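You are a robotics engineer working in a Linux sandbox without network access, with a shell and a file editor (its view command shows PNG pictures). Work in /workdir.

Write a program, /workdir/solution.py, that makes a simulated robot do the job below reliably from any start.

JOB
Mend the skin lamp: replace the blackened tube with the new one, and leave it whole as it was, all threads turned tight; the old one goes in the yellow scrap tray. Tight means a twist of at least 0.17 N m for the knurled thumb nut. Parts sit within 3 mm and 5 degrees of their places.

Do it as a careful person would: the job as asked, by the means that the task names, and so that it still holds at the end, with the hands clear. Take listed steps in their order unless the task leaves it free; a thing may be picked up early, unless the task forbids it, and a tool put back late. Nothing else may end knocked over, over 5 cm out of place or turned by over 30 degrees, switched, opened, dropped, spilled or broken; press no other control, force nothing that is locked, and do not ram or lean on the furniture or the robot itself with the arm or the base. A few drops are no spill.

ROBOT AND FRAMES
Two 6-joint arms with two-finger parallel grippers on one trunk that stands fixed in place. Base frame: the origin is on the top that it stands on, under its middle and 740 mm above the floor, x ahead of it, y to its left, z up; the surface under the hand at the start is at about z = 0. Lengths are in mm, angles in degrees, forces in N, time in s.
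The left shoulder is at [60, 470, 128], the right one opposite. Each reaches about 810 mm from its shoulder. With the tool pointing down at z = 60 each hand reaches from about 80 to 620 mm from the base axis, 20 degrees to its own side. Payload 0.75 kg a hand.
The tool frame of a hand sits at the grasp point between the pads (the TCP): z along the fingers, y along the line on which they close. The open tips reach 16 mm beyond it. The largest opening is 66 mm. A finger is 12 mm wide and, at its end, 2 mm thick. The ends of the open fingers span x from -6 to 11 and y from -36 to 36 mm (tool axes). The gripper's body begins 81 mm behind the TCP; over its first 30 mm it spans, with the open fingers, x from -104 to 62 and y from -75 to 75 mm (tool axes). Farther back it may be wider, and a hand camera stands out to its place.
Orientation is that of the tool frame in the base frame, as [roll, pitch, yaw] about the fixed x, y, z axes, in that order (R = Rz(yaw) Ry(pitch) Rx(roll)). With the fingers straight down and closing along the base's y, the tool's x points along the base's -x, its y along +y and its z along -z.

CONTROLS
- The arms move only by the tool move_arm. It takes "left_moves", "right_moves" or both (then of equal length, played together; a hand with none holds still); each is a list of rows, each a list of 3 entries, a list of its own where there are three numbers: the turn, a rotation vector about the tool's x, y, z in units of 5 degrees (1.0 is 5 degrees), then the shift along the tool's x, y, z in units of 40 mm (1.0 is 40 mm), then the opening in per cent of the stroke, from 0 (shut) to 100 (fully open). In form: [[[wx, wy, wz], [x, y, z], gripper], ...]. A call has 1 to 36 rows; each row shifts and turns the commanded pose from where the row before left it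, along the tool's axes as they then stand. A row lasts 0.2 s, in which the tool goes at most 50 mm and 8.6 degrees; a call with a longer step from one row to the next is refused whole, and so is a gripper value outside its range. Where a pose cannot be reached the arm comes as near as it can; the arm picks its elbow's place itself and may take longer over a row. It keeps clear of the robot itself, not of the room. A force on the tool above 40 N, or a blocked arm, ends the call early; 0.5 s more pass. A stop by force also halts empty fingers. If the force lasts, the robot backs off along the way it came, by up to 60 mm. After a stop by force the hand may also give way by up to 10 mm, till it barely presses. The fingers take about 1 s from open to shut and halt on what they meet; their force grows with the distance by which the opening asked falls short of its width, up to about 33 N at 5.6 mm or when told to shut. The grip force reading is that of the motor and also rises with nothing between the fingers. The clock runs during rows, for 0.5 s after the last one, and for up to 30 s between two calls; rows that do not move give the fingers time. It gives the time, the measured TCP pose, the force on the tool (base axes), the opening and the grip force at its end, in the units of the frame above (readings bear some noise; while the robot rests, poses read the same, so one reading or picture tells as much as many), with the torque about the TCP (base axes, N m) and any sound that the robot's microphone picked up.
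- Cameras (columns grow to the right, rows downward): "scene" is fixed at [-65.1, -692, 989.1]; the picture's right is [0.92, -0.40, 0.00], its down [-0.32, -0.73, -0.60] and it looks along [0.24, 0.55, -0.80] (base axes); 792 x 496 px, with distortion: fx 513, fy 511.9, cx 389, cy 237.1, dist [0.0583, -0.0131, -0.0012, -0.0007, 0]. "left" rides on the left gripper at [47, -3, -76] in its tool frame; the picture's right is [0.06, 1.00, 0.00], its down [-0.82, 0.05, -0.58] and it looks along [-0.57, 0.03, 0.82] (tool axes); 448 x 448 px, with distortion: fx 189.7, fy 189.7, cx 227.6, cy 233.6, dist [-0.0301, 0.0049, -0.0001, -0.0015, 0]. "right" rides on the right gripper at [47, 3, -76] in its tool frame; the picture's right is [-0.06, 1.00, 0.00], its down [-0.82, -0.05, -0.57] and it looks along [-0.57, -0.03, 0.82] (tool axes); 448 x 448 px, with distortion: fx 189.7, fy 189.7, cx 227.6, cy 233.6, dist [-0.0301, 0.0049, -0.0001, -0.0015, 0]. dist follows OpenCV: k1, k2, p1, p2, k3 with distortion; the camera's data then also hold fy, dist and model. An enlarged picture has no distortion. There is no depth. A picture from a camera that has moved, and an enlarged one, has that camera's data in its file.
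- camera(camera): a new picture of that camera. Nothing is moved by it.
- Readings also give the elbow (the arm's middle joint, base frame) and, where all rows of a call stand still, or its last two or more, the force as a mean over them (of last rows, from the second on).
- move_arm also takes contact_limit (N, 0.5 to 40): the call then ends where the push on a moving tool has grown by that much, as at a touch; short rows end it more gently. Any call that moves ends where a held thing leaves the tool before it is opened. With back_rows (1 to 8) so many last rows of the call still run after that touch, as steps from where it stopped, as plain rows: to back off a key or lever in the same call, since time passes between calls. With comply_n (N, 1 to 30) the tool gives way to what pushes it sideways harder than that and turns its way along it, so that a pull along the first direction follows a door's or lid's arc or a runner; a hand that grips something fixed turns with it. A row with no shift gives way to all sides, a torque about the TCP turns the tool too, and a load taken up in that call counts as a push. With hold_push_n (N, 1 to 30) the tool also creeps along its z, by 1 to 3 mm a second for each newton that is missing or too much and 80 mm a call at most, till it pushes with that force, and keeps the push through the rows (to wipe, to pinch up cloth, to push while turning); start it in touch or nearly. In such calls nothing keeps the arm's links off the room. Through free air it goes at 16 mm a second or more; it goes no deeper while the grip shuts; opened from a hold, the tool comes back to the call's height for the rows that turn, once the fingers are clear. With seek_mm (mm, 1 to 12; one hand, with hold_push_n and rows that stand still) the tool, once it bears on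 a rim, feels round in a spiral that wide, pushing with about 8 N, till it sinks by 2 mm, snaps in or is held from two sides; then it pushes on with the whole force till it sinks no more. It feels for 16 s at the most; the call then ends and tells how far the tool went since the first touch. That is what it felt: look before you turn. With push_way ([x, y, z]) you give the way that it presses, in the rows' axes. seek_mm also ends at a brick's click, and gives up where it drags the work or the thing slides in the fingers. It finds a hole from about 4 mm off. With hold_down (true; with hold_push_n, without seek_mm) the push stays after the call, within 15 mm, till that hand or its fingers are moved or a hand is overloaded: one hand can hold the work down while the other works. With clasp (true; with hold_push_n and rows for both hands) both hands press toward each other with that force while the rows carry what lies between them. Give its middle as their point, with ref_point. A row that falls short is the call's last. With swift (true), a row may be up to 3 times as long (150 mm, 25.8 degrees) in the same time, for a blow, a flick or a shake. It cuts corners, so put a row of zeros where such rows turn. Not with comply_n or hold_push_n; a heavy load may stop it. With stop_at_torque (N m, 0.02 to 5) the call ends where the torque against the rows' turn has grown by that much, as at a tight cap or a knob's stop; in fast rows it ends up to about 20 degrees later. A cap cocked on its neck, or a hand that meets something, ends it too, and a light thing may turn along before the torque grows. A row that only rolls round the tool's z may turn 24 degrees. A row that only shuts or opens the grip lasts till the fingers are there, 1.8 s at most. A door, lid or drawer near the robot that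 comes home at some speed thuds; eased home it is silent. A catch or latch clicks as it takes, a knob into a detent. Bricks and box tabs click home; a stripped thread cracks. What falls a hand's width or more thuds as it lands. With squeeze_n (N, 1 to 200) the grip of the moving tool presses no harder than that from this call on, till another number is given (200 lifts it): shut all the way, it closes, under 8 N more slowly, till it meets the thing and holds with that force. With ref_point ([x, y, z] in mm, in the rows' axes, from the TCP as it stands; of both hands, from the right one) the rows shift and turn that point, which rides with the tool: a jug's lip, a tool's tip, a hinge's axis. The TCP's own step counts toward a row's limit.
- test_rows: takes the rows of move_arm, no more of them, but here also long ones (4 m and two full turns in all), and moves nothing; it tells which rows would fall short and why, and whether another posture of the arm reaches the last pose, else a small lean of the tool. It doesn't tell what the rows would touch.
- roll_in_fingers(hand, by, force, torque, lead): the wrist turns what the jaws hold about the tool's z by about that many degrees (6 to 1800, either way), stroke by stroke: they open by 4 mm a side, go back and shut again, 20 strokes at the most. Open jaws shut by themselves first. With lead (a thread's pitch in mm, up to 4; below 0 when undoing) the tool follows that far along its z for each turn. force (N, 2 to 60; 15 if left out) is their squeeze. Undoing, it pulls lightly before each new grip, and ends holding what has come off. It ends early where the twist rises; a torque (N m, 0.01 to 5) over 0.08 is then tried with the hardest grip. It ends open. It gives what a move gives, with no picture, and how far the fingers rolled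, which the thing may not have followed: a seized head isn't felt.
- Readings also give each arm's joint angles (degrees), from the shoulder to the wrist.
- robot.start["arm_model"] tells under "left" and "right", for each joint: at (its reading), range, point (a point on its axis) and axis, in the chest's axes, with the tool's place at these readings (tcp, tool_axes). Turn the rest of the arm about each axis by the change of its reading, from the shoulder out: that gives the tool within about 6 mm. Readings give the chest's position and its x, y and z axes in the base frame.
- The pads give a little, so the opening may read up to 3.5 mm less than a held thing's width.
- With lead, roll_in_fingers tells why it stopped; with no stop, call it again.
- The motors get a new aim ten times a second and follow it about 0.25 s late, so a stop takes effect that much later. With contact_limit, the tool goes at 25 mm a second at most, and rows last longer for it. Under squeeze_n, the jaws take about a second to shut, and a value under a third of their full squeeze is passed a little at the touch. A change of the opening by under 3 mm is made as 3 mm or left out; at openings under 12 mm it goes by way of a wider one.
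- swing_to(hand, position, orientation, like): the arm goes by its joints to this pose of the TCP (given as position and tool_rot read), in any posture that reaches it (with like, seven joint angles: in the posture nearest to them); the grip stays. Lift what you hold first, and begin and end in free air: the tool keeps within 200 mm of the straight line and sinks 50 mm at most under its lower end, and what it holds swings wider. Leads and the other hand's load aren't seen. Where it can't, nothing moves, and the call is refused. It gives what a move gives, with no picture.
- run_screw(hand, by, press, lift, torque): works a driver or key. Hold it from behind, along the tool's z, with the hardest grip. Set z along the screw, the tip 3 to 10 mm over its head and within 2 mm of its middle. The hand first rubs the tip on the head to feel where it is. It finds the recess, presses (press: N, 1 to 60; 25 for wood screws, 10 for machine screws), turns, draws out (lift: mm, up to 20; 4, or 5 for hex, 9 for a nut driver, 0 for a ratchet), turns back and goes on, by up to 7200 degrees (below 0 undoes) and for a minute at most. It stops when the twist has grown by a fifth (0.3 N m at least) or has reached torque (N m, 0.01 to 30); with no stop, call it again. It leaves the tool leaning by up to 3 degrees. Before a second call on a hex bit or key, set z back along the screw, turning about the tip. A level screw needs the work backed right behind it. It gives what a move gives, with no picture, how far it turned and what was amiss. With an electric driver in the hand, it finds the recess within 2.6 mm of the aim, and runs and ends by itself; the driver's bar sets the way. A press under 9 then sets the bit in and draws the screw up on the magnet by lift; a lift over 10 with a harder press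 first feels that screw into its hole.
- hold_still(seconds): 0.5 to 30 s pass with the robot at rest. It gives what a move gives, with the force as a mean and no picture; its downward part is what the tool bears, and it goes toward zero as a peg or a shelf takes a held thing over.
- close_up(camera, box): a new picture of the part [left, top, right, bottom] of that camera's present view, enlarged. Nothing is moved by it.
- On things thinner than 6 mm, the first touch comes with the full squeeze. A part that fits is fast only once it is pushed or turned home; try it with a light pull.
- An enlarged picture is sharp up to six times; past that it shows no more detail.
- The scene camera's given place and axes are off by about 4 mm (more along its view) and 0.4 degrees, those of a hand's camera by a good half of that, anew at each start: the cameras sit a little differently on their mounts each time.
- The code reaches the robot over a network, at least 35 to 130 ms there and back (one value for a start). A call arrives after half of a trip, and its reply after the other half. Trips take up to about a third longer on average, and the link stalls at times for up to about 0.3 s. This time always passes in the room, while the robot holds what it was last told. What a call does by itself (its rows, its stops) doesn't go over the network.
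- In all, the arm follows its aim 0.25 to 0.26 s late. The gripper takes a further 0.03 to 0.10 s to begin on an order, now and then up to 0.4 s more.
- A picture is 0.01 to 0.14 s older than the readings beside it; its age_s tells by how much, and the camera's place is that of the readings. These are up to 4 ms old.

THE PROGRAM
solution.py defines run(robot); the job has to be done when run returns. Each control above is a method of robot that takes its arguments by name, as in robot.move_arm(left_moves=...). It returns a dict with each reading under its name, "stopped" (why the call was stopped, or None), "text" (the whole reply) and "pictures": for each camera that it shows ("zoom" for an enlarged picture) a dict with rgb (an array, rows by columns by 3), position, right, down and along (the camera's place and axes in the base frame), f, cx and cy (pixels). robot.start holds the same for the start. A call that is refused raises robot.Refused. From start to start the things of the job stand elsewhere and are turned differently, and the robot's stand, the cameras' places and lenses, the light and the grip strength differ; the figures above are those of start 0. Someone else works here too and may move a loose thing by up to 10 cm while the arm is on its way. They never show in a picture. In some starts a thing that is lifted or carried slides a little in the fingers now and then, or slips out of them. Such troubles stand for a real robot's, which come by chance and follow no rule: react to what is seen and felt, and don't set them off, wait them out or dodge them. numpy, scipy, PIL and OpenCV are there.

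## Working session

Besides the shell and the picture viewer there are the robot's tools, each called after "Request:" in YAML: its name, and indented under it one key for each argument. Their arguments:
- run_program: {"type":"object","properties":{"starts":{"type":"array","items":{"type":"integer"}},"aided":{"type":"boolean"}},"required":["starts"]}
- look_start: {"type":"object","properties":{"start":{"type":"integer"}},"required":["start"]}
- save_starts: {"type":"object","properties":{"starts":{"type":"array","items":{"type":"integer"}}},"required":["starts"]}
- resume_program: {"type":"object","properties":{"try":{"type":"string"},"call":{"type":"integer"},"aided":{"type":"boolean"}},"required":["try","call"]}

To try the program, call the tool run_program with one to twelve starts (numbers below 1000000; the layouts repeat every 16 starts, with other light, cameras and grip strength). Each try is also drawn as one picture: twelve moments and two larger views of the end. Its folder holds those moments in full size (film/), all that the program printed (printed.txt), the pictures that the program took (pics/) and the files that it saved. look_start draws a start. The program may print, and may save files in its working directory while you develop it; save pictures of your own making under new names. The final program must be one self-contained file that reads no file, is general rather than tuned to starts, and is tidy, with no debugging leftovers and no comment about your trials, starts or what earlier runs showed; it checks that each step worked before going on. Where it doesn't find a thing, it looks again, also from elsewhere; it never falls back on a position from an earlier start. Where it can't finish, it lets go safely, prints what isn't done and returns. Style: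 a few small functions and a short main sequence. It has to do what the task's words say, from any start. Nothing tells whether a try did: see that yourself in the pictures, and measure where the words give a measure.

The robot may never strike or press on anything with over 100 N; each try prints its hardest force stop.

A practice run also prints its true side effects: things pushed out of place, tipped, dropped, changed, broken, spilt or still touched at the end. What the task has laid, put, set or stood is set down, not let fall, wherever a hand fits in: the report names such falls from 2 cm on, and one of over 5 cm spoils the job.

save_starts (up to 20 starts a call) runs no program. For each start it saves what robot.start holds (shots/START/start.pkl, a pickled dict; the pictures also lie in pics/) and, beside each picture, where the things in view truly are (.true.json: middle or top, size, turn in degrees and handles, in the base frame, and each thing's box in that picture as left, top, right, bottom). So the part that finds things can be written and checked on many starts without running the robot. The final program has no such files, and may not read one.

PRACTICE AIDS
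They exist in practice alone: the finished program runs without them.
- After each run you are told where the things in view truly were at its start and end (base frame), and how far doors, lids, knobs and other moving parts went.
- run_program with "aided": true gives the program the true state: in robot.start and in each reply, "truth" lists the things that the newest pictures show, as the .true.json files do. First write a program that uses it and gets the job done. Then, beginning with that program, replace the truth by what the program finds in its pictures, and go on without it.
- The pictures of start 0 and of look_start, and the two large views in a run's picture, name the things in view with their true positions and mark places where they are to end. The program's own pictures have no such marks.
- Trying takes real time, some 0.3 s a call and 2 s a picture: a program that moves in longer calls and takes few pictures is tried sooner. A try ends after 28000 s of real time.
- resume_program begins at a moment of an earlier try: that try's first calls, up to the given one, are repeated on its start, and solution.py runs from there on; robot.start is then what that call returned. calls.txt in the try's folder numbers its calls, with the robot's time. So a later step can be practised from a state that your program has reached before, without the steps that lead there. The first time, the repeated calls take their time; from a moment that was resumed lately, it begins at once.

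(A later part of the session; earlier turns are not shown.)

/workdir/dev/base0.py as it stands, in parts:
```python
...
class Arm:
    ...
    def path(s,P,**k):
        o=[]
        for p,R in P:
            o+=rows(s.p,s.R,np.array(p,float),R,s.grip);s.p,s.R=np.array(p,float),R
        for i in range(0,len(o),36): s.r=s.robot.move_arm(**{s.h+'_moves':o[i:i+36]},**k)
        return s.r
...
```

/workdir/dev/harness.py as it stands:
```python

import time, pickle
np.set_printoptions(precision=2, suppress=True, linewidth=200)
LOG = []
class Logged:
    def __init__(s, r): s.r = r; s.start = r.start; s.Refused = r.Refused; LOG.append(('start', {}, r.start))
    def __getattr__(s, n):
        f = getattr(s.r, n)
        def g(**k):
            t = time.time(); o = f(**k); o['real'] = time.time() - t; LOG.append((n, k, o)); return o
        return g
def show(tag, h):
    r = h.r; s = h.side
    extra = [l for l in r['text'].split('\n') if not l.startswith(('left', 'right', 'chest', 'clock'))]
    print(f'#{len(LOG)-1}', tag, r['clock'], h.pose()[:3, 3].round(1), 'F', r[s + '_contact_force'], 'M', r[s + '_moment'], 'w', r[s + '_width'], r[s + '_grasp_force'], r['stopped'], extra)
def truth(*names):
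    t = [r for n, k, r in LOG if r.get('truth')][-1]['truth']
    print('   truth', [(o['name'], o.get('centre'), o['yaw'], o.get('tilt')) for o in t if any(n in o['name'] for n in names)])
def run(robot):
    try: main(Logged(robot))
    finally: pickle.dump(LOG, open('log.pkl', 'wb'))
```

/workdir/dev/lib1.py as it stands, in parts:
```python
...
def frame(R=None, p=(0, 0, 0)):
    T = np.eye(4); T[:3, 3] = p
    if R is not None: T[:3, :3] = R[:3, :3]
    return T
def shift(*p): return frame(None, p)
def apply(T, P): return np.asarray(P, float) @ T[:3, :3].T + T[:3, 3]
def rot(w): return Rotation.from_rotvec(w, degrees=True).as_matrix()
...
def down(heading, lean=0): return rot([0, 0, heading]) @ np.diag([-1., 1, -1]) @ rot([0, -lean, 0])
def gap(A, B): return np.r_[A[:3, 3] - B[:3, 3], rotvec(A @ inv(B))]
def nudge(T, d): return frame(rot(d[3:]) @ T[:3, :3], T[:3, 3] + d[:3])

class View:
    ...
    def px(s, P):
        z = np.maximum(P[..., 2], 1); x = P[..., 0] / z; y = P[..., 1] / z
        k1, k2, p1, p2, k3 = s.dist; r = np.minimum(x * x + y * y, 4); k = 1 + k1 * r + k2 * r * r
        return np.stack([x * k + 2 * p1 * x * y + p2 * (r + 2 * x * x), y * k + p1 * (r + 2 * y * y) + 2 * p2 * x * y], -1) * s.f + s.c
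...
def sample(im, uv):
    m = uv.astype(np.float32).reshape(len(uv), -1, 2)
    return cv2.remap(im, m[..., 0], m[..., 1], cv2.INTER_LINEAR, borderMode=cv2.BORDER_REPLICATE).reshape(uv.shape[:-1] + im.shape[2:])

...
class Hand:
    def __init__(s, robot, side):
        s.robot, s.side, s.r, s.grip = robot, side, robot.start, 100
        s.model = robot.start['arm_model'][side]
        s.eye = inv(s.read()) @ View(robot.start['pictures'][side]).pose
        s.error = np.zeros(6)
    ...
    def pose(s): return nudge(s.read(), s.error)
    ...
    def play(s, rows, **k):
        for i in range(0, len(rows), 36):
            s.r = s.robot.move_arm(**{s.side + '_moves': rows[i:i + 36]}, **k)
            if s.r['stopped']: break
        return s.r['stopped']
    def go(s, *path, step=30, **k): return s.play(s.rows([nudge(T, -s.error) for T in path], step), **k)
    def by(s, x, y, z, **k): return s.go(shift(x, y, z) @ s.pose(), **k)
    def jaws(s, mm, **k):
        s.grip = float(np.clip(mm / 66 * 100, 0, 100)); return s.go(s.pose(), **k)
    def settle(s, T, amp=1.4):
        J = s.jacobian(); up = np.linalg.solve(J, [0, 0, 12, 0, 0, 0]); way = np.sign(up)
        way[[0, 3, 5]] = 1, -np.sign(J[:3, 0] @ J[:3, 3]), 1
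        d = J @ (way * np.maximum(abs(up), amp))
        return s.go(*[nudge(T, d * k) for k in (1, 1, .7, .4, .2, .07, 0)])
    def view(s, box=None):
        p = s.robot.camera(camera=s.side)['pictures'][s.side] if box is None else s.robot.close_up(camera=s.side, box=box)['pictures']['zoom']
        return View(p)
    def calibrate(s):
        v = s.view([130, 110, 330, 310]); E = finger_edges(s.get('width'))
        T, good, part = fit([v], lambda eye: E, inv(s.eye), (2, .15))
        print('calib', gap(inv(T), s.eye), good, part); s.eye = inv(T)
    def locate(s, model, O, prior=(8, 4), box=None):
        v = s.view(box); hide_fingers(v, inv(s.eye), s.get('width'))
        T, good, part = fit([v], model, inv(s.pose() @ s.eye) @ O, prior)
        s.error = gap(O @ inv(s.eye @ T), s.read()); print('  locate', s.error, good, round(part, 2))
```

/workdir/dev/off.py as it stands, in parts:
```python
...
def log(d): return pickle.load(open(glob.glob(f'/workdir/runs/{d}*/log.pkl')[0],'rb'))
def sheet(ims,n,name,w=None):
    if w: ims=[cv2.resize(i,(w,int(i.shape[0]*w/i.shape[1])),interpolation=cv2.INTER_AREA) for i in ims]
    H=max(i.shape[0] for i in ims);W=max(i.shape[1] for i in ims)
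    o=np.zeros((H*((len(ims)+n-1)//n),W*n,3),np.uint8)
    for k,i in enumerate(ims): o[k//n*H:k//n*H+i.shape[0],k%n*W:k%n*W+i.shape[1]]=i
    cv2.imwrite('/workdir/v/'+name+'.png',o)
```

```bash
cd /workdir; cat runs/006_start10/printed.txt | grep -v "back\|locate" | sed 's/knurled thumb //g; s/lamp front //' | cut -c1-200
```

```text
calib [-0.13 -0.45  0.56 -0.01 -0.01  0.19] 91 0.8921568627450981
settle [-6.72  9.27  3.45  0.76 -0.04  0.59]
settle [ 0.24  0.12 -1.07 -0.16  0.56  0.18]
settle [ 1.21 -0.68  0.65  0.04 -0.02 -0.02]
settle [-0.58  0.91  1.23  0.04 -0.35 -0.07]
down [ -0.41   0.18 -20.11  -0.04   0.03   0.1 ]
#18 shut 23.6 [134.  -42.1  64.1] F [0.2, -0.2, 3.2] M [0.17, -0.22, 0.04] w 24.1 13.1 None []
#19 roll 27.1 [133.6 -43.3  64.5] F [-0.2, -2.8, -0.7] M [0.36, 0.02, -0.1] w 24.1 12.2 None []
[ -0.08   0.33 -20.92  -0.25   0.22  -0.03]
   truth [('cover', [134.0, -131.0, 43.0], -90.0, 0), ('nut', [134.0, -44.0, 54.0], -125.0, 0), ('nut', [134.0, -218.0, 53.0], -90.0, 0)]
#23 shut 33.0 [134.1 -42.7  64.1] F [-1.0, -5.1, 0.9] M [0.13, -0.09, 0.06] w 24.1 12.8 None []
#24 roll 36.4 [133.3 -43.2  64.9] F [-0.1, -3.4, 3.3] M [0.25, -0.1, -0.06] w 24.1 12.5 None []
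[  0.1    1.19 -20.17  -0.24   0.11   0.01]
   truth [('cover', [134.0, -132.0, 43.0], -90.0, 0), ('nut', [133.0, -45.0, 55.0], -160.0, 0), ('nut', [134.0, -219.0, 53.0], -90.0, 0)]
#28 shut 42.1 [134.  -41.8  64.8] F [-0.7, -1.5, 1.3] M [0.22, -0.16, 0.03] w 24.1 12.4 None []
#29 roll 46.3 [134.  -41.8  65.4] F [-1.6, -3.5, -0.4] M [0.29, -0.09, -0.09] w 23.8 15.7 None []
[  0.54   0.83 -19.14  -0.35   0.02   0.  ]
   truth [('cover', [134.0, -132.0, 43.0], -90.0, 0), ('nut', [133.0, -45.0, 56.0], 164.0, 0), ('nut', [134.0, -219.0, 53.0], -90.0, 0)]
#33 shut 51.8 [134.2 -42.7  65.8] F [0.3, -1.7, 2.5] M [-0.28, 0.2, -0.02] w 23.8 16.5 None []
#34 roll 55.2 [133.9 -42.7  66.6] F [-0.8, 0.2, 3.0] M [0.16, -0.09, -0.07] w 23.8 15.8 None []
[  0.25   0.91 -18.64  -0.48   0.03   0.23]
   truth [('cover', [134.0, -132.0, 43.0], -90.0, 0), ('nut', [133.0, -45.0, 57.0], 130.0, 0), ('nut', [134.0, -219.0, 53.0], -90.0, 0)]
#38 shut 60.9 [134.1 -41.9  66.4] F [-0.3, 1.4, -0.3] M [-0.22, 0.21, -0.06] w 23.4 16.4 None []
#39 roll 64.2 [134.1 -42.   67. ] F [-2.0, -7.8, -4.4] M [0.32, 0.01, -0.09] w 23.4 15.3 None []
[ -0.29   0.56 -18.12  -0.74   0.33   0.2 ]
   truth [('cover', [134.0, -133.0, 43.0], -90.0, 0), ('nut', [133.0, -46.0, 58.0], 97.0, 0), ('nut', [134.0, -220.0, 53.0], -90.0, 0)]
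#43 shut 70.0 [134.1 -42.   66.8] F [-0.9, 3.1, 1.0] M [-0.17, 0.05, 0.04] w 23.4 12.3 None []
#44 roll 73.5 [134.2 -41.8  67.5] F [-0.6, -0.6, -0.7] M [-0.1, -0.08, -0.01] w 23.4 12.5 None []
[  0.     0.62 -17.23  -0.65   0.17   0.09]
   truth [('cover', [134.0, -133.0, 43.0], -90.0, 0), ('nut', [133.0, -46.0, 58.0], 62.0, 0), ('nut', [134.0, -220.0, 53.0], -90.0, 0)]
#48 shut 79.2 [134.1 -42.   67.8] F [1.0, 2.9, 1.8] M [-0.19, 0.09, -0.03] w 23.4 12.7 None []
#49 roll 82.6 [134.2 -42.5  68.3] F [-1.8, -2.6, 0.3] M [0.31, -0.16, 0.0] w 23.4 12.4 None []
[ -0.11  -0.07 -16.49  -0.95   0.15   0.14]
   truth [('cover', [134.0, -133.0, 43.0], -90.0, 0), ('nut', [134.0, -46.0, 59.0], 27.0, 0), ('nut', [134.0, -220.0, 53.0], -90.0, 0)]
#53 shut 88.3 [133.9 -43.1  68.5] F [-0.8, -5.1, 0.6] M [0.12, -0.01, 0.0] w 23.4 12.3 None []
#54 roll 91.8 [133.8 -42.1  69.7] F [-1.1, -3.9, -2.7] M [0.19, 0.03, -0.04] w 23.4 13.0 None []
[  0.32   0.85 -14.83  -0.87   0.19  -0.06]
   truth [('cover', [134.0, -133.0, 43.0], -90.0, 0), ('nut', [134.0, -45.0, 59.0], -7.0, 0), ('nut', [134.0, -220.0, 53.0], -90.0, 0)]
#58 shut 97.6 [134.3 -42.   70.2] F [-0.1, 2.0, 0.4] M [-0.02, -0.01, 0.0] w 23.4 12.9 None []
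#59 roll 100.9 [134.  -42.3  70.4] F [-0.5, -1.6, -1.8] M [0.24, -0.11, -0.01] w 23.1 12.6 None []
[  0.77   0.32 -14.68  -0.94   0.11   0.08]
   truth [('cover', [134.0, -133.0, 43.0], -90.0, 0), ('nut', [134.0, -46.0, 59.0], -43.0, 0), ('nut', [134.0, -220.0, 53.0], -90.0, 0)]
#63 shut 106.6 [134.3 -42.7  70.3] F [-0.6, -2.2, -0.2] M [0.24, -0.06, -0.04] w 23.4 12.6 None []
#64 roll 110.0 [133.8 -43.2  70.4] F [-1.4, -3.1, -1.6] M [0.26, -0.1, 0.03] w 23.4 12.4 None []
[  0.12   0.07 -14.46  -1.12   0.21   0.32]
   truth [('cover', [134.0, -133.0, 43.0], -90.0, 0), ('nut', [134.0, -46.0, 59.0], -78.0, 0), ('nut', [134.0, -220.0, 53.0], -90.0, 0)]
#68 shut 115.7 [134.1 -42.6  70.7] F [-1.4, -3.4, 0.4] M [0.23, 0.0, -0.03] w 23.4 12.3 None []
#69 roll 119.1 [134.  -42.3  71.7] F [0.4, 3.9, 0.6] M [-0.16, 0.12, -0.04] w 23.4 12.4 None []
[  0.57   0.52 -13.38  -1.07   0.13  -0.04]
   truth [('cover', [134.0, -133.0, 43.0], -90.0, 0), ('nut', [134.0, -46.0, 59.0], -115.0, 0), ('nut', [134.0, -220.0, 53.0], -90.0, 0)]
#73 shut 124.6 [134.5 -42.9  71.6] F [-0.7, 0.2, 0.1] M [-0.06, 0.11, -0.03] w 23.4 13.0 None []
#74 roll 128.1 [133.6 -42.6  72.9] F [0.3, 1.7, -0.2] M [-0.02, 0.14, -0.08] w 23.4 13.0 None []
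[  0.07   1.18 -12.16  -1.33   0.31   0.27]
   truth [('cover', [134.0, -133.0, 43.0], -90.0, 0), ('nut', [134.0, -46.0, 59.0], -151.0, 0), ('nut', [134.0, -220.0, 53.0], -90.0, 0)]
#78 shut 133.8 [134.6 -41.9  72.8] F [0.3, 3.2, -0.1] M [0.08, 0.12, -0.07] w 23.1 12.2 None []
#79 roll 137.2 [134.3 -42.2  73.2] F [-0.2, 2.1, -0.3] M [0.15, 0.09, -0.05] w 23.1 12.8 None []
[  0.38   0.57 -11.82  -1.36   0.17   0.39]
   truth [('cover', [134.0, -133.0, 43.0], -90.0, 0), ('nut', [134.0, -47.0, 59.0], 173.0, 0), ('nut', [134.0, -220.0, 53.0], -90.0, 0)]
#83 shut 142.7 [134.4 -42.5  73.2] F [0.8, 5.5, 0.0] M [-0.27, 0.04, 0.02] w 23.4 12.6 None []
#84 roll 146.0 [133.7 -42.2  74.5] F [1.0, 4.2, -1.1] M [0.1, 0.03, -0.01] w 23.4 13.2 None []
[  0.26   1.45 -10.41  -1.21   0.22   0.09]
   truth [('cover', [134.0, -134.0, 43.0], -90.0, 0), ('nut', [134.0, -46.0, 59.0], 137.0, 0), ('nut', [134.0, -221.0, 53.0], -90.0, 0)]
```

```bash
cd /workdir && cat > dev/e.py <<'EOF'
LAMP=frame(rot([0,0,90]),[134,-130,0])
def roll(h,deg,dz=0,per=24,**k):
    n=int(np.ceil(abs(deg)/per)); return h.play([[[0,0,deg/n/5],[0,0,dz/n/40],h.grip]]*n,**k)
def align(h,T,n=3):
    h.go(shift(0,0,20)@T); h.locate(cover,LAMP,(3,1.5))
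    for i in range(n):
        h.settle(T); h.locate(cover,LAMP,(3,1.5)); print('settle',gap(h.pose(),T))
def main(robot):
    h=Hand(robot,'right')
    h.go(frame(down(90),(260,-400,170))); h.jaws(40); h.calibrate(); h.grip=100
    h.go(frame(down(90),(134,-190,170))); h.locate(cover,LAMP)
    for y,py in ((-43,-50),(-217,-200)):
        h.grip=100
        T=frame(down(-80),(134,y,85)); align(h,T)
        h.jaws(34)
        h.by(0,0,-20,step=6); h.locate(cover,LAMP,(3,1.5)); print('down',gap(h.pose(),T))
        for i in range(7):
            h.jaws(0,squeeze_n=15)
            roll(h,-325,-.9)
            h.jaws(32)
            roll(h,325)
        h.jaws(0); roll(h,-170); show('held',h)
        h.view([170,130,290,250])
        for i in range(3):
            h.by(0,0,10,step=5); show('lift',h); h.locate(cover,LAMP,(3,1.5)); h.view([170,130,290,250]); truth('nut','cover')
        h.go(frame(down(90),(270,py,100)));h.go(frame(down(90),(270,py,35)));h.locate(cover,LAMP,(3,1.5))
        h.by(0,0,-25,step=2,contact_limit=6); show('touch',h); h.view(); truth('nut')
        h.jaws(40); h.by(0,0,40); h.view(); h.view([170,130,290,250]); truth('nut');h.by(0,0,50)
    h.grip=100
    h.go(frame(down(90),(134,-217,100))); h.view(); h.view([170,130,290,250])
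    T=frame(down(90),(134,-130,90)); align(h,T)
    h.by(0,0,-25,step=6); h.view(); h.jaws(0,squeeze_n=200); show('hood',h); h.view()
    for i in range(3):
        h.by(0,0,15,step=5); show('lift',h); h.view(); truth('cover','body')
    robot.camera(camera='scene')
    h.go(frame(down(90),(250,-300,115)),frame(down(45),(400,-500,115)),frame(down(0),(420,-680,115)),step=20); show('carry',h)
    h.by(0,0,-50); h.by(0,0,-40,step=2,contact_limit=6); show('touch',h); h.view(); truth('cover')
    h.jaws(66); h.by(0,0,50); h.view(); truth('cover'); h.by(0,0,80); h.view()
    h.go(frame(down(45),(330,-400,170)))
    robot.close_up(camera='scene',box=[410,175,570,320])
    h.go(frame(down(90),(134,-190,170))); h.view(); h.view([130,100,330,300])
    for p,a in (((134,-130,130),90),((184,-130,110),90),((184,-130,75),90),((184,-180,100),90),((184,-130,110),0),((184,-70,100),0)):
        h.go(frame(down(a),p)); h.view(); h.view([130,100,330,300])
    h.go(frame(down(90),(184,-130,110))); show('end',h)
EOF
cat dev/lib1.py dev/harness.py dev/e.py > solution.py
```

```text
(no output)
```

Request:
run_program:
  starts: [10]
  aided: true

```text
start 10: the program ran to its end; ended at 241 s after 182 calls; force stops 0; side effects: none; picture: runs/007_start10/film.png
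truly, at the start (base frame, mm): lamp front cover middle [134.0, -130.0, 43.0], turned -90.0 degrees; white tube middle [84.0, -130.0, 30.0], turned -90.0 degrees; new tube middle [302.0, -351.0, 8.0], turned -165.0 degrees; knurled thumb nut middle [134.0, -43.0, 53.0], turned -90.0 degrees; knurled thumb nut middle [134.0, -217.0, 53.0], turned -90.0 degrees; blackened tube middle [184.0, -130.0, 30.0], turned -90.0 degrees; yellow scrap tray top [254.0, 160.0, 4.0], turned -90.0 degrees; lens tissue box middle [559.0, 420.0, 25.0], turned -79.0 degrees; tube packing rest middle [306.0, -488.0, 10.0], turned -66.0 degrees; skin lamp body middle [134.0, -198.0, 28.0], turned -90.0 degrees; leaflet middle [476.0, -16.0, 133.0], turned -91.0 degrees; yellow scrap tray middle [254.0, 160.0, 14.0], turned -90.0 degrees; drying beads tub middle [559.0, 800.0, 45.0], turned -102.0 degrees
truly, at the end (base frame, mm): lamp front cover middle [416.0, -698.0, 22.0], turned 180.0 degrees; white tube middle [83.0, -143.0, 30.0], turned -90.0 degrees; new tube middle [302.0, -351.0, 8.0], turned -165.0 degrees; knurled thumb nut middle [272.0, -51.0, 8.0], turned -161.0 degrees; knurled thumb nut middle [272.0, -203.0, 8.0], turned -162.0 degrees; blackened tube middle [183.0, -143.0, 30.0], turned -90.0 degrees; yellow scrap tray top [254.0, 160.0, 4.0], turned -90.0 degrees; skin lamp body middle [133.0, -211.0, 28.0], turned -90.0 degrees; lens tissue box middle [559.0, 420.0, 25.0], turned -79.0 degrees; leaflet middle [476.0, -16.0, 133.0], turned -91.0 degrees; yellow scrap tray middle [254.0, 160.0, 14.0], turned -90.0 degrees; tube packing rest middle [306.0, -488.0, 10.0], turned -66.0 degrees; drying beads tub middle [559.0, 800.0, 45.0], turned -102.0 degrees
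 F [0.9, 1.1, 1.2] M [0.24, -0.09, -0.06] w 23.1 12.5 stopped in row 13 (right hand): the force on the tool changed by as much as was asked; the commanded pose now lies on the row's line, as far along as the tool got ["stopped in row 13 (right hand): the force on the tool changed by as much as was asked; the commanded pose now lies on the row's line, as far along as the tool got"]
   truth [('knurled thumb nut', [272.0, -51.0, 8.0], -161.0, 0), ('knurled thumb nut', [272.0, -203.0, 8.0], -162.0, 1)]
   truth [('knurled thumb nut', [272.0, -51.0, 8.0], -161.0, 0), ('knurled thumb nut', [272.0, -203.0, 8.0], -162.0, 0)]
  locate [ 0.66 16.7   1.41  1.44 -3.64  3.57] 304 0.73
  locate [ 0.02 16.79  1.22  1.55 -3.56  3.65] 309 0.77
settle [-2.08  5.39  5.52  0.53 -0.42  0.44]
  locate [ 0.28 16.83  1.05  1.46 -3.54  3.74] 296 0.75
settle [-0.72 -0.17 -0.85 -0.13  0.11  0.09]
  locate [ 0.06 16.56  1.04  1.45 -3.55  3.7 ] 285 0.72
settle [ 0.26 -0.04 -0.06  0.26 -0.21 -0.03]
#141 hood 206.7 [ 135.  -131.3   65.4] F [-0.8, -3.0, 3.1] M [0.27, -0.08, -0.04] w 47.2 32.7 None []
#143 lift 207.9 [ 133.3 -135.1   69. ] F [0.6, 2.8, -9.0] M [0.22, -0.01, -0.03] w 47.2 33.0 None []
   truth [('lamp front cover', [133.0, -143.0, 47.0], -90.0, 1), ('skin lamp body', [133.0, -210.0, 28.0], -90.0, 0)]
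#145 lift 209.1 [ 133.1 -135.9   83.2] F [-0.3, 0.5, -8.8] M [0.23, -0.03, -0.06] w 47.2 32.1 None []
   truth [('lamp front cover', [133.0, -144.0, 61.0], -90.0, 2), ('skin lamp body', [133.0, -210.0, 28.0], -90.0, 0)]
#147 lift 210.3 [ 133.2 -136.    99. ] F [-1.3, 0.1, -9.2] M [0.24, 0.06, -0.06] w 47.2 32.7 None []
   truth [('lamp front cover', [133.0, -145.0, 77.0], -90.0, 2), ('skin lamp body', [133.0, -211.0, 28.0], -90.0, 0)]
#150 carry 217.8 [ 415.5 -672.9   99.4] F [-10.2, 7.2, -2.7] M [-0.17, -0.21, 0.02] w 47.2 33.0 None []
#152 touch 220.9 [ 419.3 -675.8   46.6] F [-2.5, 2.1, -0.8] M [0.01, -0.54, -0.02] w 47.2 32.2 stopped in row 8 (right hand): the force on the tool changed by as much as was asked; the commanded pose now lies on the row's line, as far along as the tool got ["stopped in row 8 (right hand): the force on the tool changed by as much as was asked; the commanded pose now lies on the row's line, as far along as the tool got"]
   truth [('lamp front cover', [416.0, -698.0, 25.0], 180.0, 3)]
   truth [('lamp front cover', [416.0, -698.0, 22.0], 180.0, 0)]
#182 end 241.2 [ 184.  -125.7  106.2] F [3.8, 11.1, 0.5] M [-0.24, 0.05, 0.03] w 66.1 0.1 None []
```

```bash
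cd /workdir; cat runs/007_start10/printed.txt | grep -v "back\|settle" | sed 's/knurled thumb //g; s/lamp front //' | cut -c1-220 | head -24
```

```text
calib [-0.13 -0.45  0.56 -0.01 -0.01  0.19] 91 0.8921568627450981
  locate [ 1.4   7.14  1.86  1.57 -3.91  2.83] 348 0.66
  locate [-2.11 10.89  0.92  1.39 -3.34  3.02] 302 0.65
  locate [-2.39 10.66  1.7   1.53 -3.38  3.26] 292 0.63
  locate [-1.99 10.54  1.57  1.48 -3.25  3.23] 290 0.65
  locate [-2.51 10.44  1.64  1.46 -3.45  3.27] 297 0.67
  locate [-2.54 10.72  1.3   1.42 -3.27  3.42] 172 0.72
down [  0.76  -0.18 -20.2   -0.11   0.14   0.19]
#46 held 87.7 [135.1 -46.3  67.3] F [1.1, 2.2, 1.4] M [-0.06, 0.04, -0.04] w 23.1 12.6 None []
#48 lift 88.7 [134.8 -47.4  69.2] F [-0.6, 2.5, -8.5] M [0.31, -0.03, -0.05] w 23.1 13.1 None []
  locate [-3.27 13.13  1.23  1.54 -3.49  3.65] 161 0.73
   truth [('cover', [135.0, -134.0, 43.0], -90.0, 0), ('nut', [135.0, -47.0, 61.0], -162.0, 1), ('nut', [134.0, -221.0, 53.0], -90.0, 0)]
#51 lift 89.8 [133.4 -46.4  78.8] F [0.4, 0.0, -7.7] M [0.22, -0.02, 0.01] w 23.1 12.4 None []
  locate [-2.89 13.09  1.14  1.52 -3.47  3.6 ] 168 0.72
   truth [('cover', [135.0, -134.0, 43.0], -90.0, 0), ('nut', [135.0, -49.0, 71.0], -162.0, 2), ('nut', [134.0, -221.0, 53.0], -90.0, 0)]
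#54 lift 90.9 [134.  -45.1  88.6] F [-0.5, -0.4, -7.1] M [0.25, 0.01, 0.01] w 23.1 12.9 None []
  locate [-3.03 13.09  1.08  1.43 -3.53  3.47] 191 0.79
   truth [('cover', [135.0, -134.0, 43.0], -90.0, 0), ('nut', [135.0, -48.0, 81.0], -162.0, 2), ('nut', [134.0, -221.0, 53.0], -90.0, 0)]
  locate [-3.51 12.32  0.15  1.23 -3.73  3.15] 31 0.97
#60 touch 97.2 [270.8 -48.1  16. ] F [4.9, 8.4, 2.5] M [0.07, -0.04, 0.02] w 23.4 12.4 stopped in row 13 (right hand): the force on the tool changed by as much as was asked; the commanded pose now lies on the row's line,
   truth [('nut', [273.0, -51.0, 8.0], -162.0, 1), ('nut', [134.0, -221.0, 53.0], -90.0, 0)]
   truth [('nut', [272.0, -51.0, 8.0], -161.0, 0), ('nut', [134.0, -221.0, 53.0], -90.0, 0)]
  locate [ 1.07 12.55  0.79  0.99 -3.5   3.65] 223 0.76
  locate [ 0.84 13.14  1.08  1.22 -3.2   3.98] 187 0.74
```

```bash
cd /workdir && cat > dev/pv.py <<'EOF'
import sys; sys.path.insert(0,'/workdir/dev')
from off import *
L=log(sys.argv[1])
if len(sys.argv)==2: print([(i,n[:2],k['camera'][0]) for i,(n,k,r) in enumerate(L) if 'camera' in k])
else:
    ims=[]
    for i in map(int,sys.argv[3:]):
        im=list(L[i][2]['pictures'].values())[0]['rgb'][:,:,::-1]; im=(255*(im/255.)**.75).astype(np.uint8).copy(); cv2.putText(im,str(i),(5,20),0,.7,(0,0,255),2); ims.append(im)
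    sheet(ims,int(sys.argv[2]),'a')
EOF
python3 dev/pv.py 007; python3 dev/pv.py 007 4 162 163 165 168 171 174 177 178
```

```text
[(3, 'cl', 'r'), (5, 'ca', 'r'), (7, 'ca', 'r'), (9, 'ca', 'r'), (11, 'ca', 'r'), (13, 'ca', 'r'), (16, 'ca', 'r'), (47, 'cl', 'r'), (49, 'ca', 'r'), (50, 'cl', 'r'), (52, 'ca', 'r'), (53, 'cl', 'r'), (55, 'ca', 'r'), (56, 'cl', 'r'), (59, 'ca', 'r'), (61, 'ca', 'r'), (64, 'ca', 'r'), (65, 'cl', 'r'), (68, 'ca', 'r'), (70, 'ca', 'r'), (72, 'ca', 'r'), (74, 'ca', 'r'), (77, 'ca', 'r'), (108, 'cl', 'r'), (110, 'ca', 'r'), (111, 'cl', 'r'), (113, 'ca', 'r'), (114, 'cl', 'r'), (116, 'ca', 'r'), (117, 'cl', 'r'), (120, 'ca', 'r'), (122, 'ca', 'r'), (125, 'ca', 'r'), (126, 'cl', 'r'), (129, 'ca', 'r'), (130, 'cl', 'r'), (132, 'ca', 'r'), (134, 'ca', 'r'), (136, 'ca', 'r'), (138, 'ca', 'r'), (140, 'ca', 'r'), (142, 'ca', 'r'), (144, 'ca', 'r'), (146, 'ca', 'r'), (148, 'ca', 'r'), (149, 'ca', 's'), (153, 'ca', 'r'), (156, 'ca', 'r'), (158, 'ca', 'r'), (160, 'cl', 's'), (162, 'ca', 'r'), (163, 'cl', 'r'), (165, 'ca', 'r'), (166, 'cl', 'r'), (168, 'ca', 'r'), (169, 'cl', 'r'), (171, 'ca', 'r'), (172, 'cl', 'r'), (174, 'ca', 'r'), (175, 'cl', 'r'), (177, 'ca', 'r'), (178, 'cl', 'r'), (180, 'ca', 'r'), (181, 'cl', 'r')]
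```

View /workdir/v/a.png

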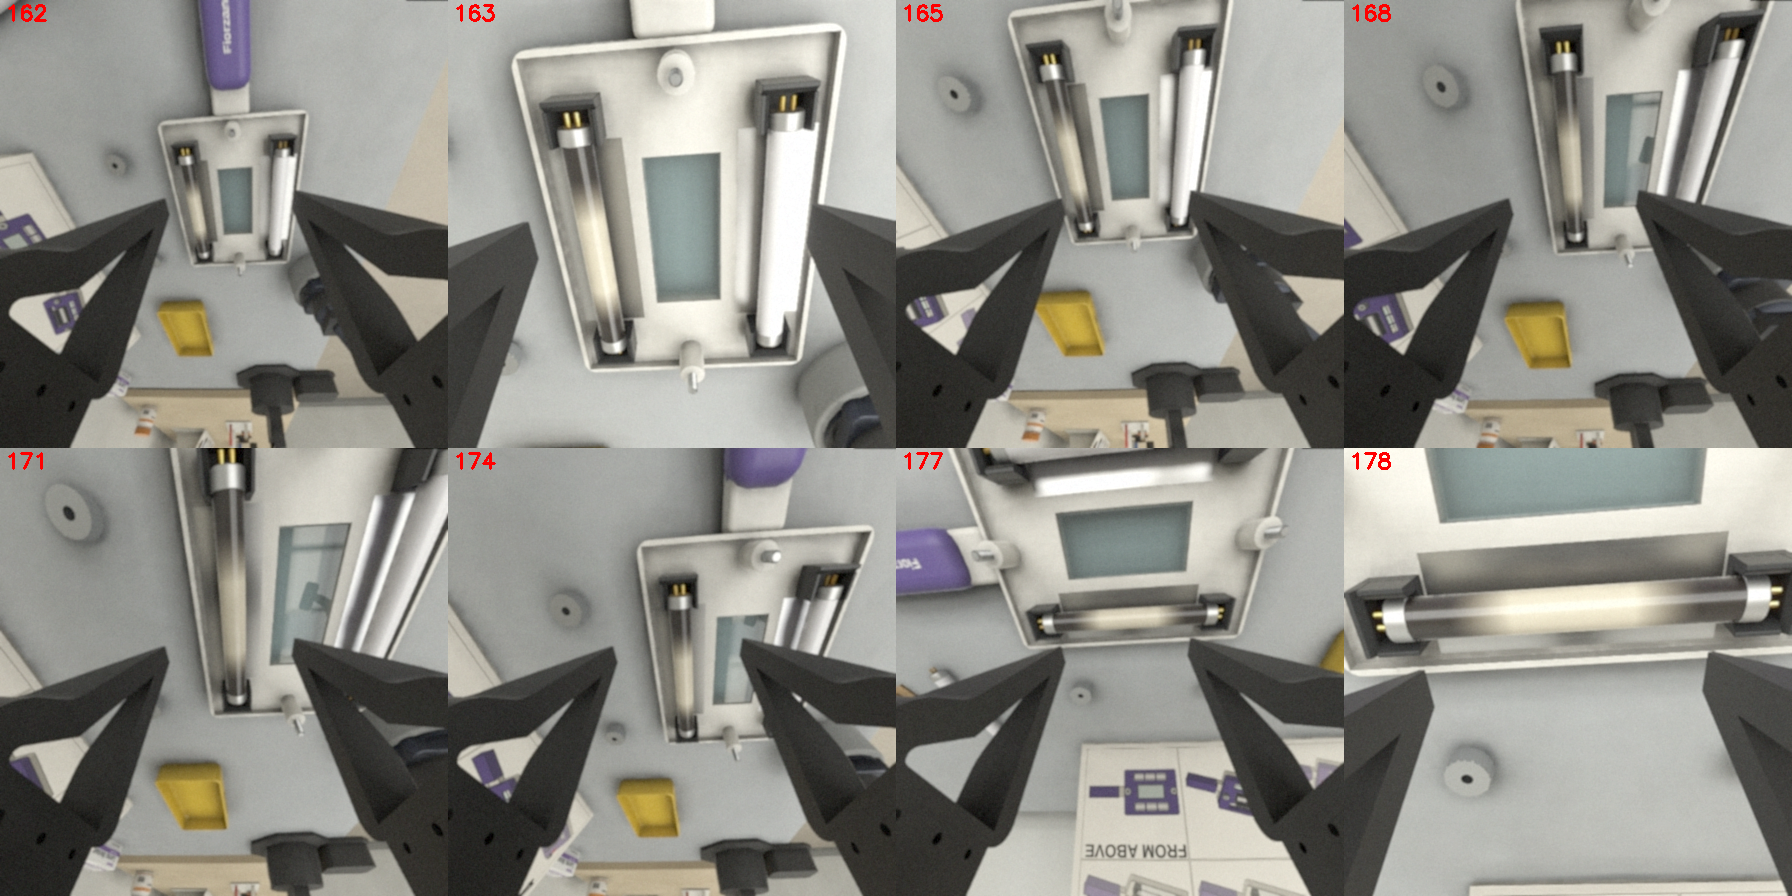

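```bash
cd /workdir && python3 dev/pv.py 007 1 160; cp v/a.png v/b.png; python3 dev/pv.py 007 4 47 56 117 116 130 142 148 153
```

```text
(no output)
```

View /workdir/v/a.png

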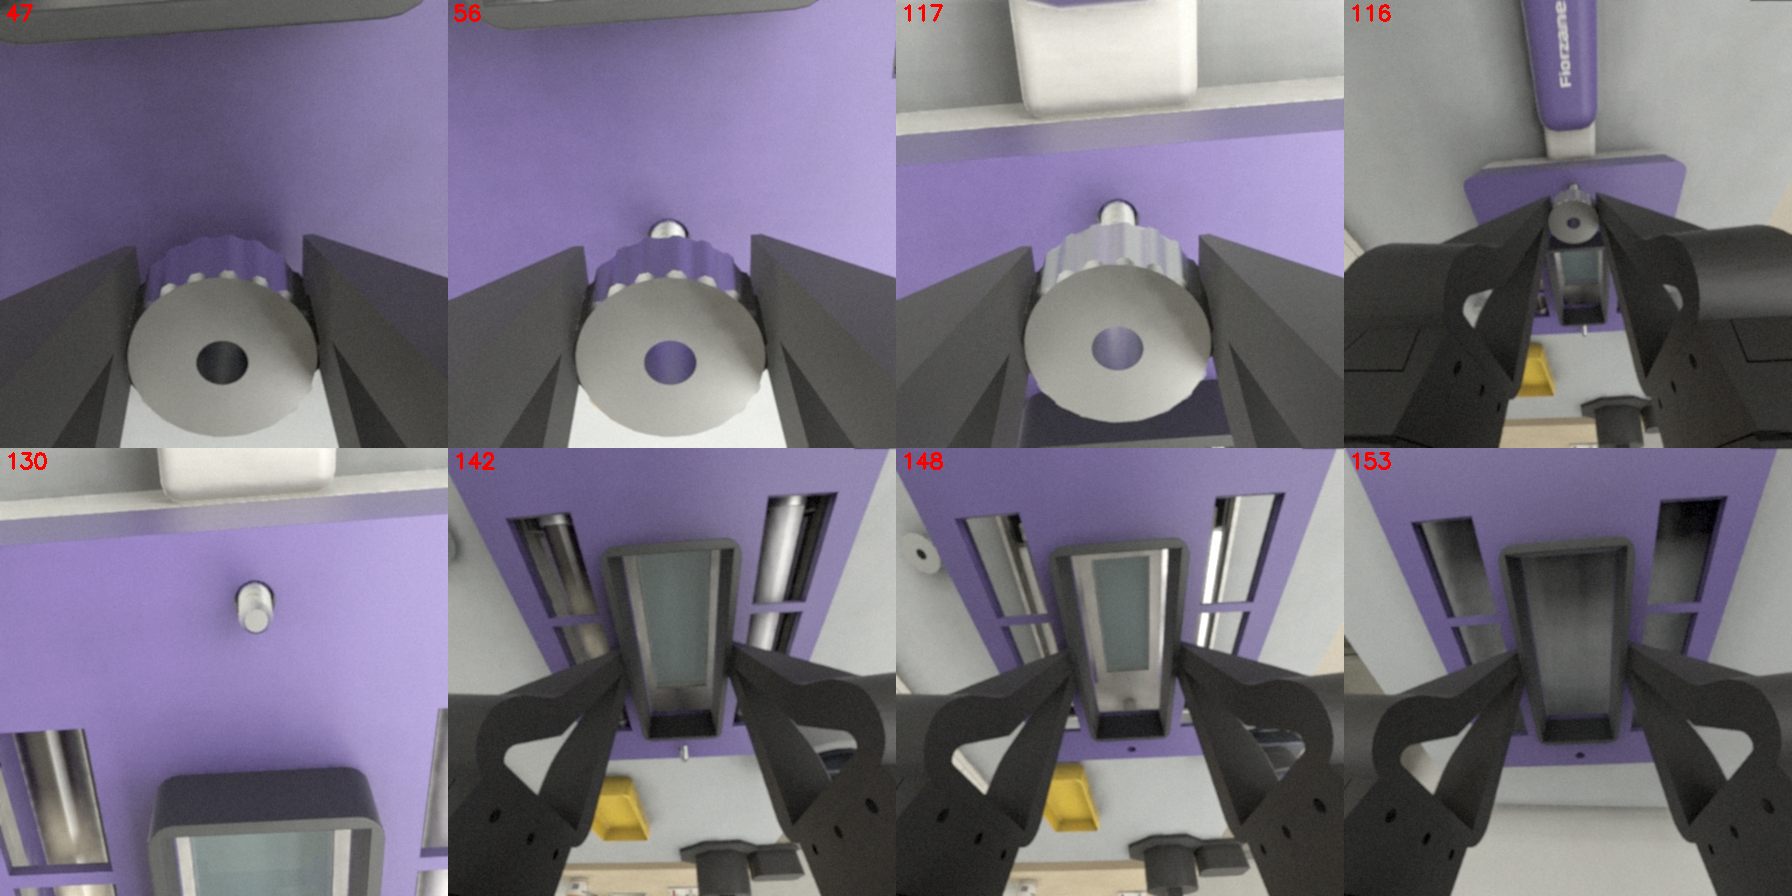

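View /workdir/v/b.png

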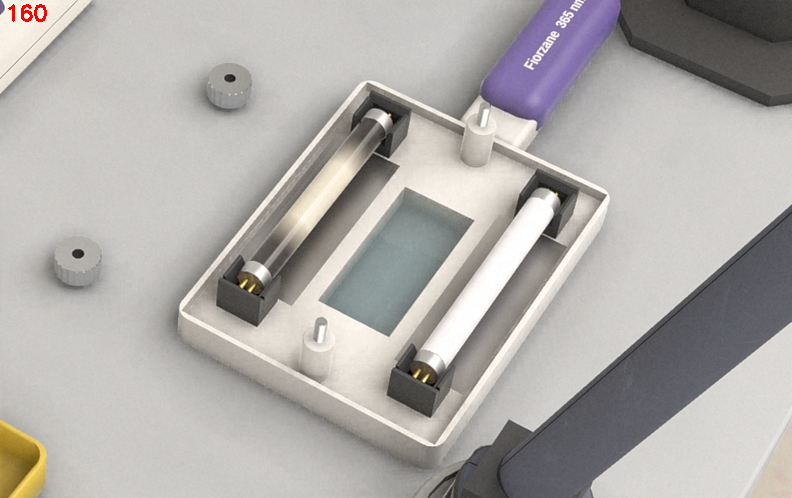

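```bash
cd /workdir && cat > /tmp/a.py <<'EOF'
import sys; sys.path.insert(0,'/workdir/dev')
from off import *
from lib1 import *
from scipy.optimize import least_squares
L=log('007')
LAMP=frame(rot([0,0,90]),[133,-143,0])
pic=lambda i:list(L[i][2]['pictures'].values())[0]
# hand-picked points: (view, uv, name, sx, sy)
O=[(163,(643-448,157),'win',-1,-1),(163,(721-448,152),'win',-1,1),(163,(720-448,299),'win',1,1),(163,(657-448,303),'win',1,-1),
(160,(405,187),'win',-1,-1),(160,(474,221),'win',-1,1),(160,(389,336),'win',1,1),(160,(319,300),'win',1,-1),
(177,(1057-896,513-448),'win',-1,1),(177,(1191-896,502-448),'win',1,1),(177,(1186-896,569-448),'win',1,-1),(177,(1068-896,578-448),'win',-1,-1),
(160,(321,321),'stud',1,0),(160,(485,105),'stud',-1,0),(163,(676-448,79),'stud',-1,0),(163,(694-448,390),'stud',1,0),(177,(974-896,555-448),'stud',-1,0),(177,(1286-896,531-448),'stud',1,0),
(160,(217,279),'cr',1,-1),(160,(258,299),'cri',1,-1),(160,(390,372),'cri',1,1),(160,(434,393),'cr',1,1),(163,(541-448,103),'cr',-1,-1),(163,(594-448,99),'cri',-1,-1),(163,(763-448,88),'cri',-1,1),(163,(821-448,84),'cr',-1,1),
(160,(400,166),'refl',-1,-1),(160,(290,305),'refl',1,-1),(163,(622-448,138),'refl',-1,-1),(163,(643-448,318),'refl',1,-1),(177,(1059-896,594-448),'refl',-1,-1),(177,(1199-896,584-448),'refl',1,-1)]
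names=dict(win=[40,18,10],stud=[87,0,56],cr=[78,62,38],cri=[78,38,38],refl=[55,30,10])
V={i:View(pic(i)) for i in (160,163,177)}
def res(x):
    T={i:inv(nudge(v.pose,x[6*k:6*k+6]))@LAMP for k,(i,v) in enumerate(V.items())}
    g={n:x[18+3*k:21+3*k] for k,n in enumerate(names)}
    return np.concatenate([V[i].px(apply(T[i],g[n]*[a,b,1]))-uv for i,uv,n,a,b in O]+[(g['stud']-[87,0,56])*10,x[:6]*[.3,.3,.3,3,3,3]])
o=least_squares(res,np.r_[np.zeros(18),np.concatenate(list(names.values()))],loss='soft_l1');print(o.x[:18].reshape(-1,6),o.x[18:].reshape(-1,3),np.abs(o.fun).max())
ims=[]
for k,(i,z) in enumerate(((160,36),(163,36))):
    T=inv(nudge(V[i].pose,o.x[6*k:6*k+6]))@LAMP
    X,Y=np.meshgrid(np.arange(-110,110,.25),np.arange(-85,85,.25));uv=V[i].px(apply(T,np.stack([X,Y,X*0+z],-1)))
    ims.append(sample(pic(i)['rgb'],uv)[:,:,::-1])
sheet(ims,2,'a')
EOF
python3 /tmp/a.py; cat > dev/e.py <<'EOF'
import os
def main(robot):
    print(os.getcwd(), list(robot.start))
    L=pickle.load(open('/workdir/runs/007_start10/log.pkl','rb'))
    now=robot.start; robot.start=L[0][2]
    h=Hand(robot,'right'); h.r=now; h.error=np.array([0.5,21.5,1.3,1.2,-3.6,3.6])
    h.jaws(36)
    robot.close_up(camera='scene',box=[445,245,495,280])
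    robot.close_up(camera='scene',box=[475,192,530,232])
    T=frame(down(90),(184,-127,70))
    for i in range(3): h.settle(T)
    h.view(); h.view([180,0,280,100]); h.view([190,200,290,300])
    h.by(0,0,-32,step=6); show('down',h); h.view()
    h.jaws(0,squeeze_n=15); show('grip',h); h.view()
    for i in range(4):
        h.by(0,0,6,step=3); show('lift',h); h.view(); truth('black','body')
    h.by(0,0,30); h.view(); h.view([170,230,290,350]);h.view([180,0,280,100])
    h.go(frame(down(90),(244,-127,100))); h.view()
    h.go(frame(down(90),(254,-227,100))); h.view()
    robot.close_up(camera='scene',box=[445,245,495,280])
    robot.close_up(camera='scene',box=[475,192,530,232])
EOF
cat dev/lib1.py dev/harness.py dev/e.py > solution.py
```

```text
[[-2.94 -4.09 -0.16 -0.29  0.24  0.3 ]
 [-0.5   6.58  1.45  0.83 -4.25  2.97]
 [-3.77 -0.5  -3.08  1.97 -3.35  3.21]] [[46.58 20.51 14.3 ]
 [87.01 -0.   56.  ]
 [79.53 62.32 36.25]
 [79.39 38.   35.22]
 [57.82 30.46 15.03]] 2.456934386309115
```

Request:
resume_program:
  try: "007_start10"
  call: 182
  aided: true

```text
start 10: the program ran to its end; ended at 260 s after 31 calls; force stops 0; side effects: w lamp body was pushed out of place; w lamp tube old is still touched; picture: runs/008_start10/film.png
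truly, at the start (base frame, mm): lamp front cover middle [134.0, -130.0, 43.0], turned -90.0 degrees; white tube middle [84.0, -130.0, 30.0], turned -90.0 degrees; new tube middle [302.0, -351.0, 8.0], turned -165.0 degrees; knurled thumb nut middle [134.0, -43.0, 53.0], turned -90.0 degrees; knurled thumb nut middle [134.0, -217.0, 53.0], turned -90.0 degrees; blackened tube middle [184.0, -130.0, 30.0], turned -90.0 degrees; yellow scrap tray top [254.0, 160.0, 4.0], turned -90.0 degrees; lens tissue box middle [559.0, 420.0, 25.0], turned -79.0 degrees; tube packing rest middle [306.0, -488.0, 10.0], turned -66.0 degrees; skin lamp body middle [134.0, -198.0, 28.0], turned -90.0 degrees; leaflet middle [476.0, -16.0, 133.0], turned -91.0 degrees; yellow scrap tray middle [254.0, 160.0, 14.0], turned -90.0 degrees; drying beads tub middle [559.0, 800.0, 45.0], turned -102.0 degrees
truly, at the end (base frame, mm): lamp front cover middle [416.0, -698.0, 22.0], turned 180.0 degrees; white tube middle [167.0, -228.0, 54.0], turned -93.0 degrees; new tube middle [302.0, -351.0, 8.0], turned -165.0 degrees; knurled thumb nut middle [272.0, -51.0, 8.0], turned -161.0 degrees; blackened tube middle [258.0, -240.0, 94.0], turned -93.0 degrees; yellow scrap tray top [254.0, 160.0, 4.0], turned -90.0 degrees; skin lamp body middle [210.0, -300.0, 61.0], turned -93.0 degrees; tube packing rest middle [306.0, -488.0, 10.0], turned -66.0 degrees; lens tissue box middle [559.0, 420.0, 25.0], turned -79.0 degrees; leaflet middle [476.0, -16.0, 133.0], turned -91.0 degrees; yellow scrap tray middle [254.0, 160.0, 14.0], turned -90.0 degrees; drying beads tub middle [559.0, 800.0, 45.0], turned -102.0 degrees
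/workdir/runs/008_start10 ['stopped', 'text', 'clock', 'left_position', 'left_tool_rot', 'left_contact_force', 'left_moment', 'left_width', 'left_grasp_force', 'left_joint angles', 'left_elbow', 'right_position', 'right_tool_rot', 'right_contact_force', 'right_moment', 'right_width', 'right_grasp_force', 'right_joint angles', 'right_elbow', "right joints allow a turn about the tool's z of", 'chest position', 'chest axes', 'truth', 'pictures', 'arm_model']
#10 down 250.7 [ 183.7 -127.2   37.1] F [0.5, 1.6, 5.1] M [-0.22, 0.01, 0.04] w 36.0 0.1 None []
#12 grip 252.7 [ 184.4 -127.5   36. ] F [1.7, 3.5, 5.1] M [-0.11, 0.15, -0.02] w 14.3 13.2 None []
#14 lift 253.7 [ 184.3 -127.7   36. ] F [2.3, 7.0, -10.4] M [0.38, -0.11, -0.04] w 14.3 12.6 None []
   truth [('blackened tube', [183.0, -143.0, 30.0], -90.0, 0), ('skin lamp body', [133.0, -211.0, 28.0], -90.0, 0)]
#16 lift 254.7 [ 183.2 -127.5   38.8] F [4.8, 12.8, -14.7] M [0.35, -0.17, 0.03] w 14.3 12.7 None []
   truth [('blackened tube', [182.0, -143.0, 33.0], -90.0, 1), ('skin lamp body', [132.0, -211.0, 30.0], -90.0, 1)]
#18 lift 255.7 [ 183.  -127.8   44. ] F [3.5, 11.8, -14.5] M [0.38, -0.19, 0.01] w 14.3 13.0 None []
   truth [('blackened tube', [182.0, -143.0, 38.0], -90.0, 3), ('skin lamp body', [132.0, -211.0, 32.0], -90.0, 3)]
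#20 lift 256.7 [ 182.7 -128.4   49.2] F [3.2, 9.1, -14.2] M [0.36, -0.13, -0.01] w 14.3 13.0 None []
   truth [('blackened tube', [181.0, -144.0, 44.0], -89.0, 5), ('skin lamp body', [132.0, -211.0, 35.0], -89.0, 5)]
```

View /workdir/v/a.png

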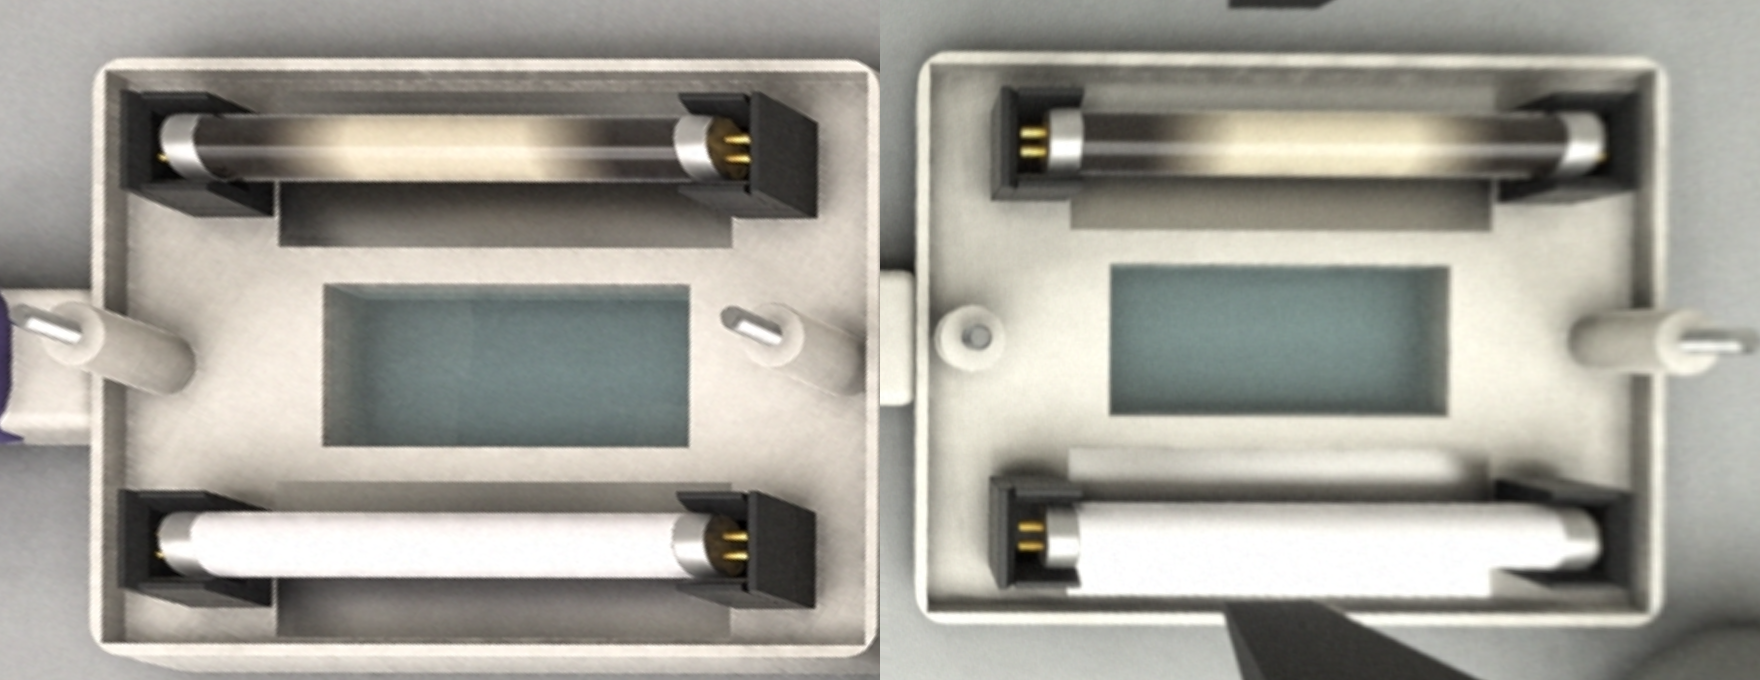

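```bash
cd /workdir && python3 -c "
import sys; sys.path.insert(0,'dev')
from off import *
L=log('008')
g=lambda i:(255*(list(L[i][2]['pictures'].values())[0]['rgb'][:,:,::-1]/255.)**.6).astype(np.uint8)
sheet([g(2)[:448,:448],g(3)[:448,:448],g(8),g(13)],4,'a')"
```

```text
(no output)
```

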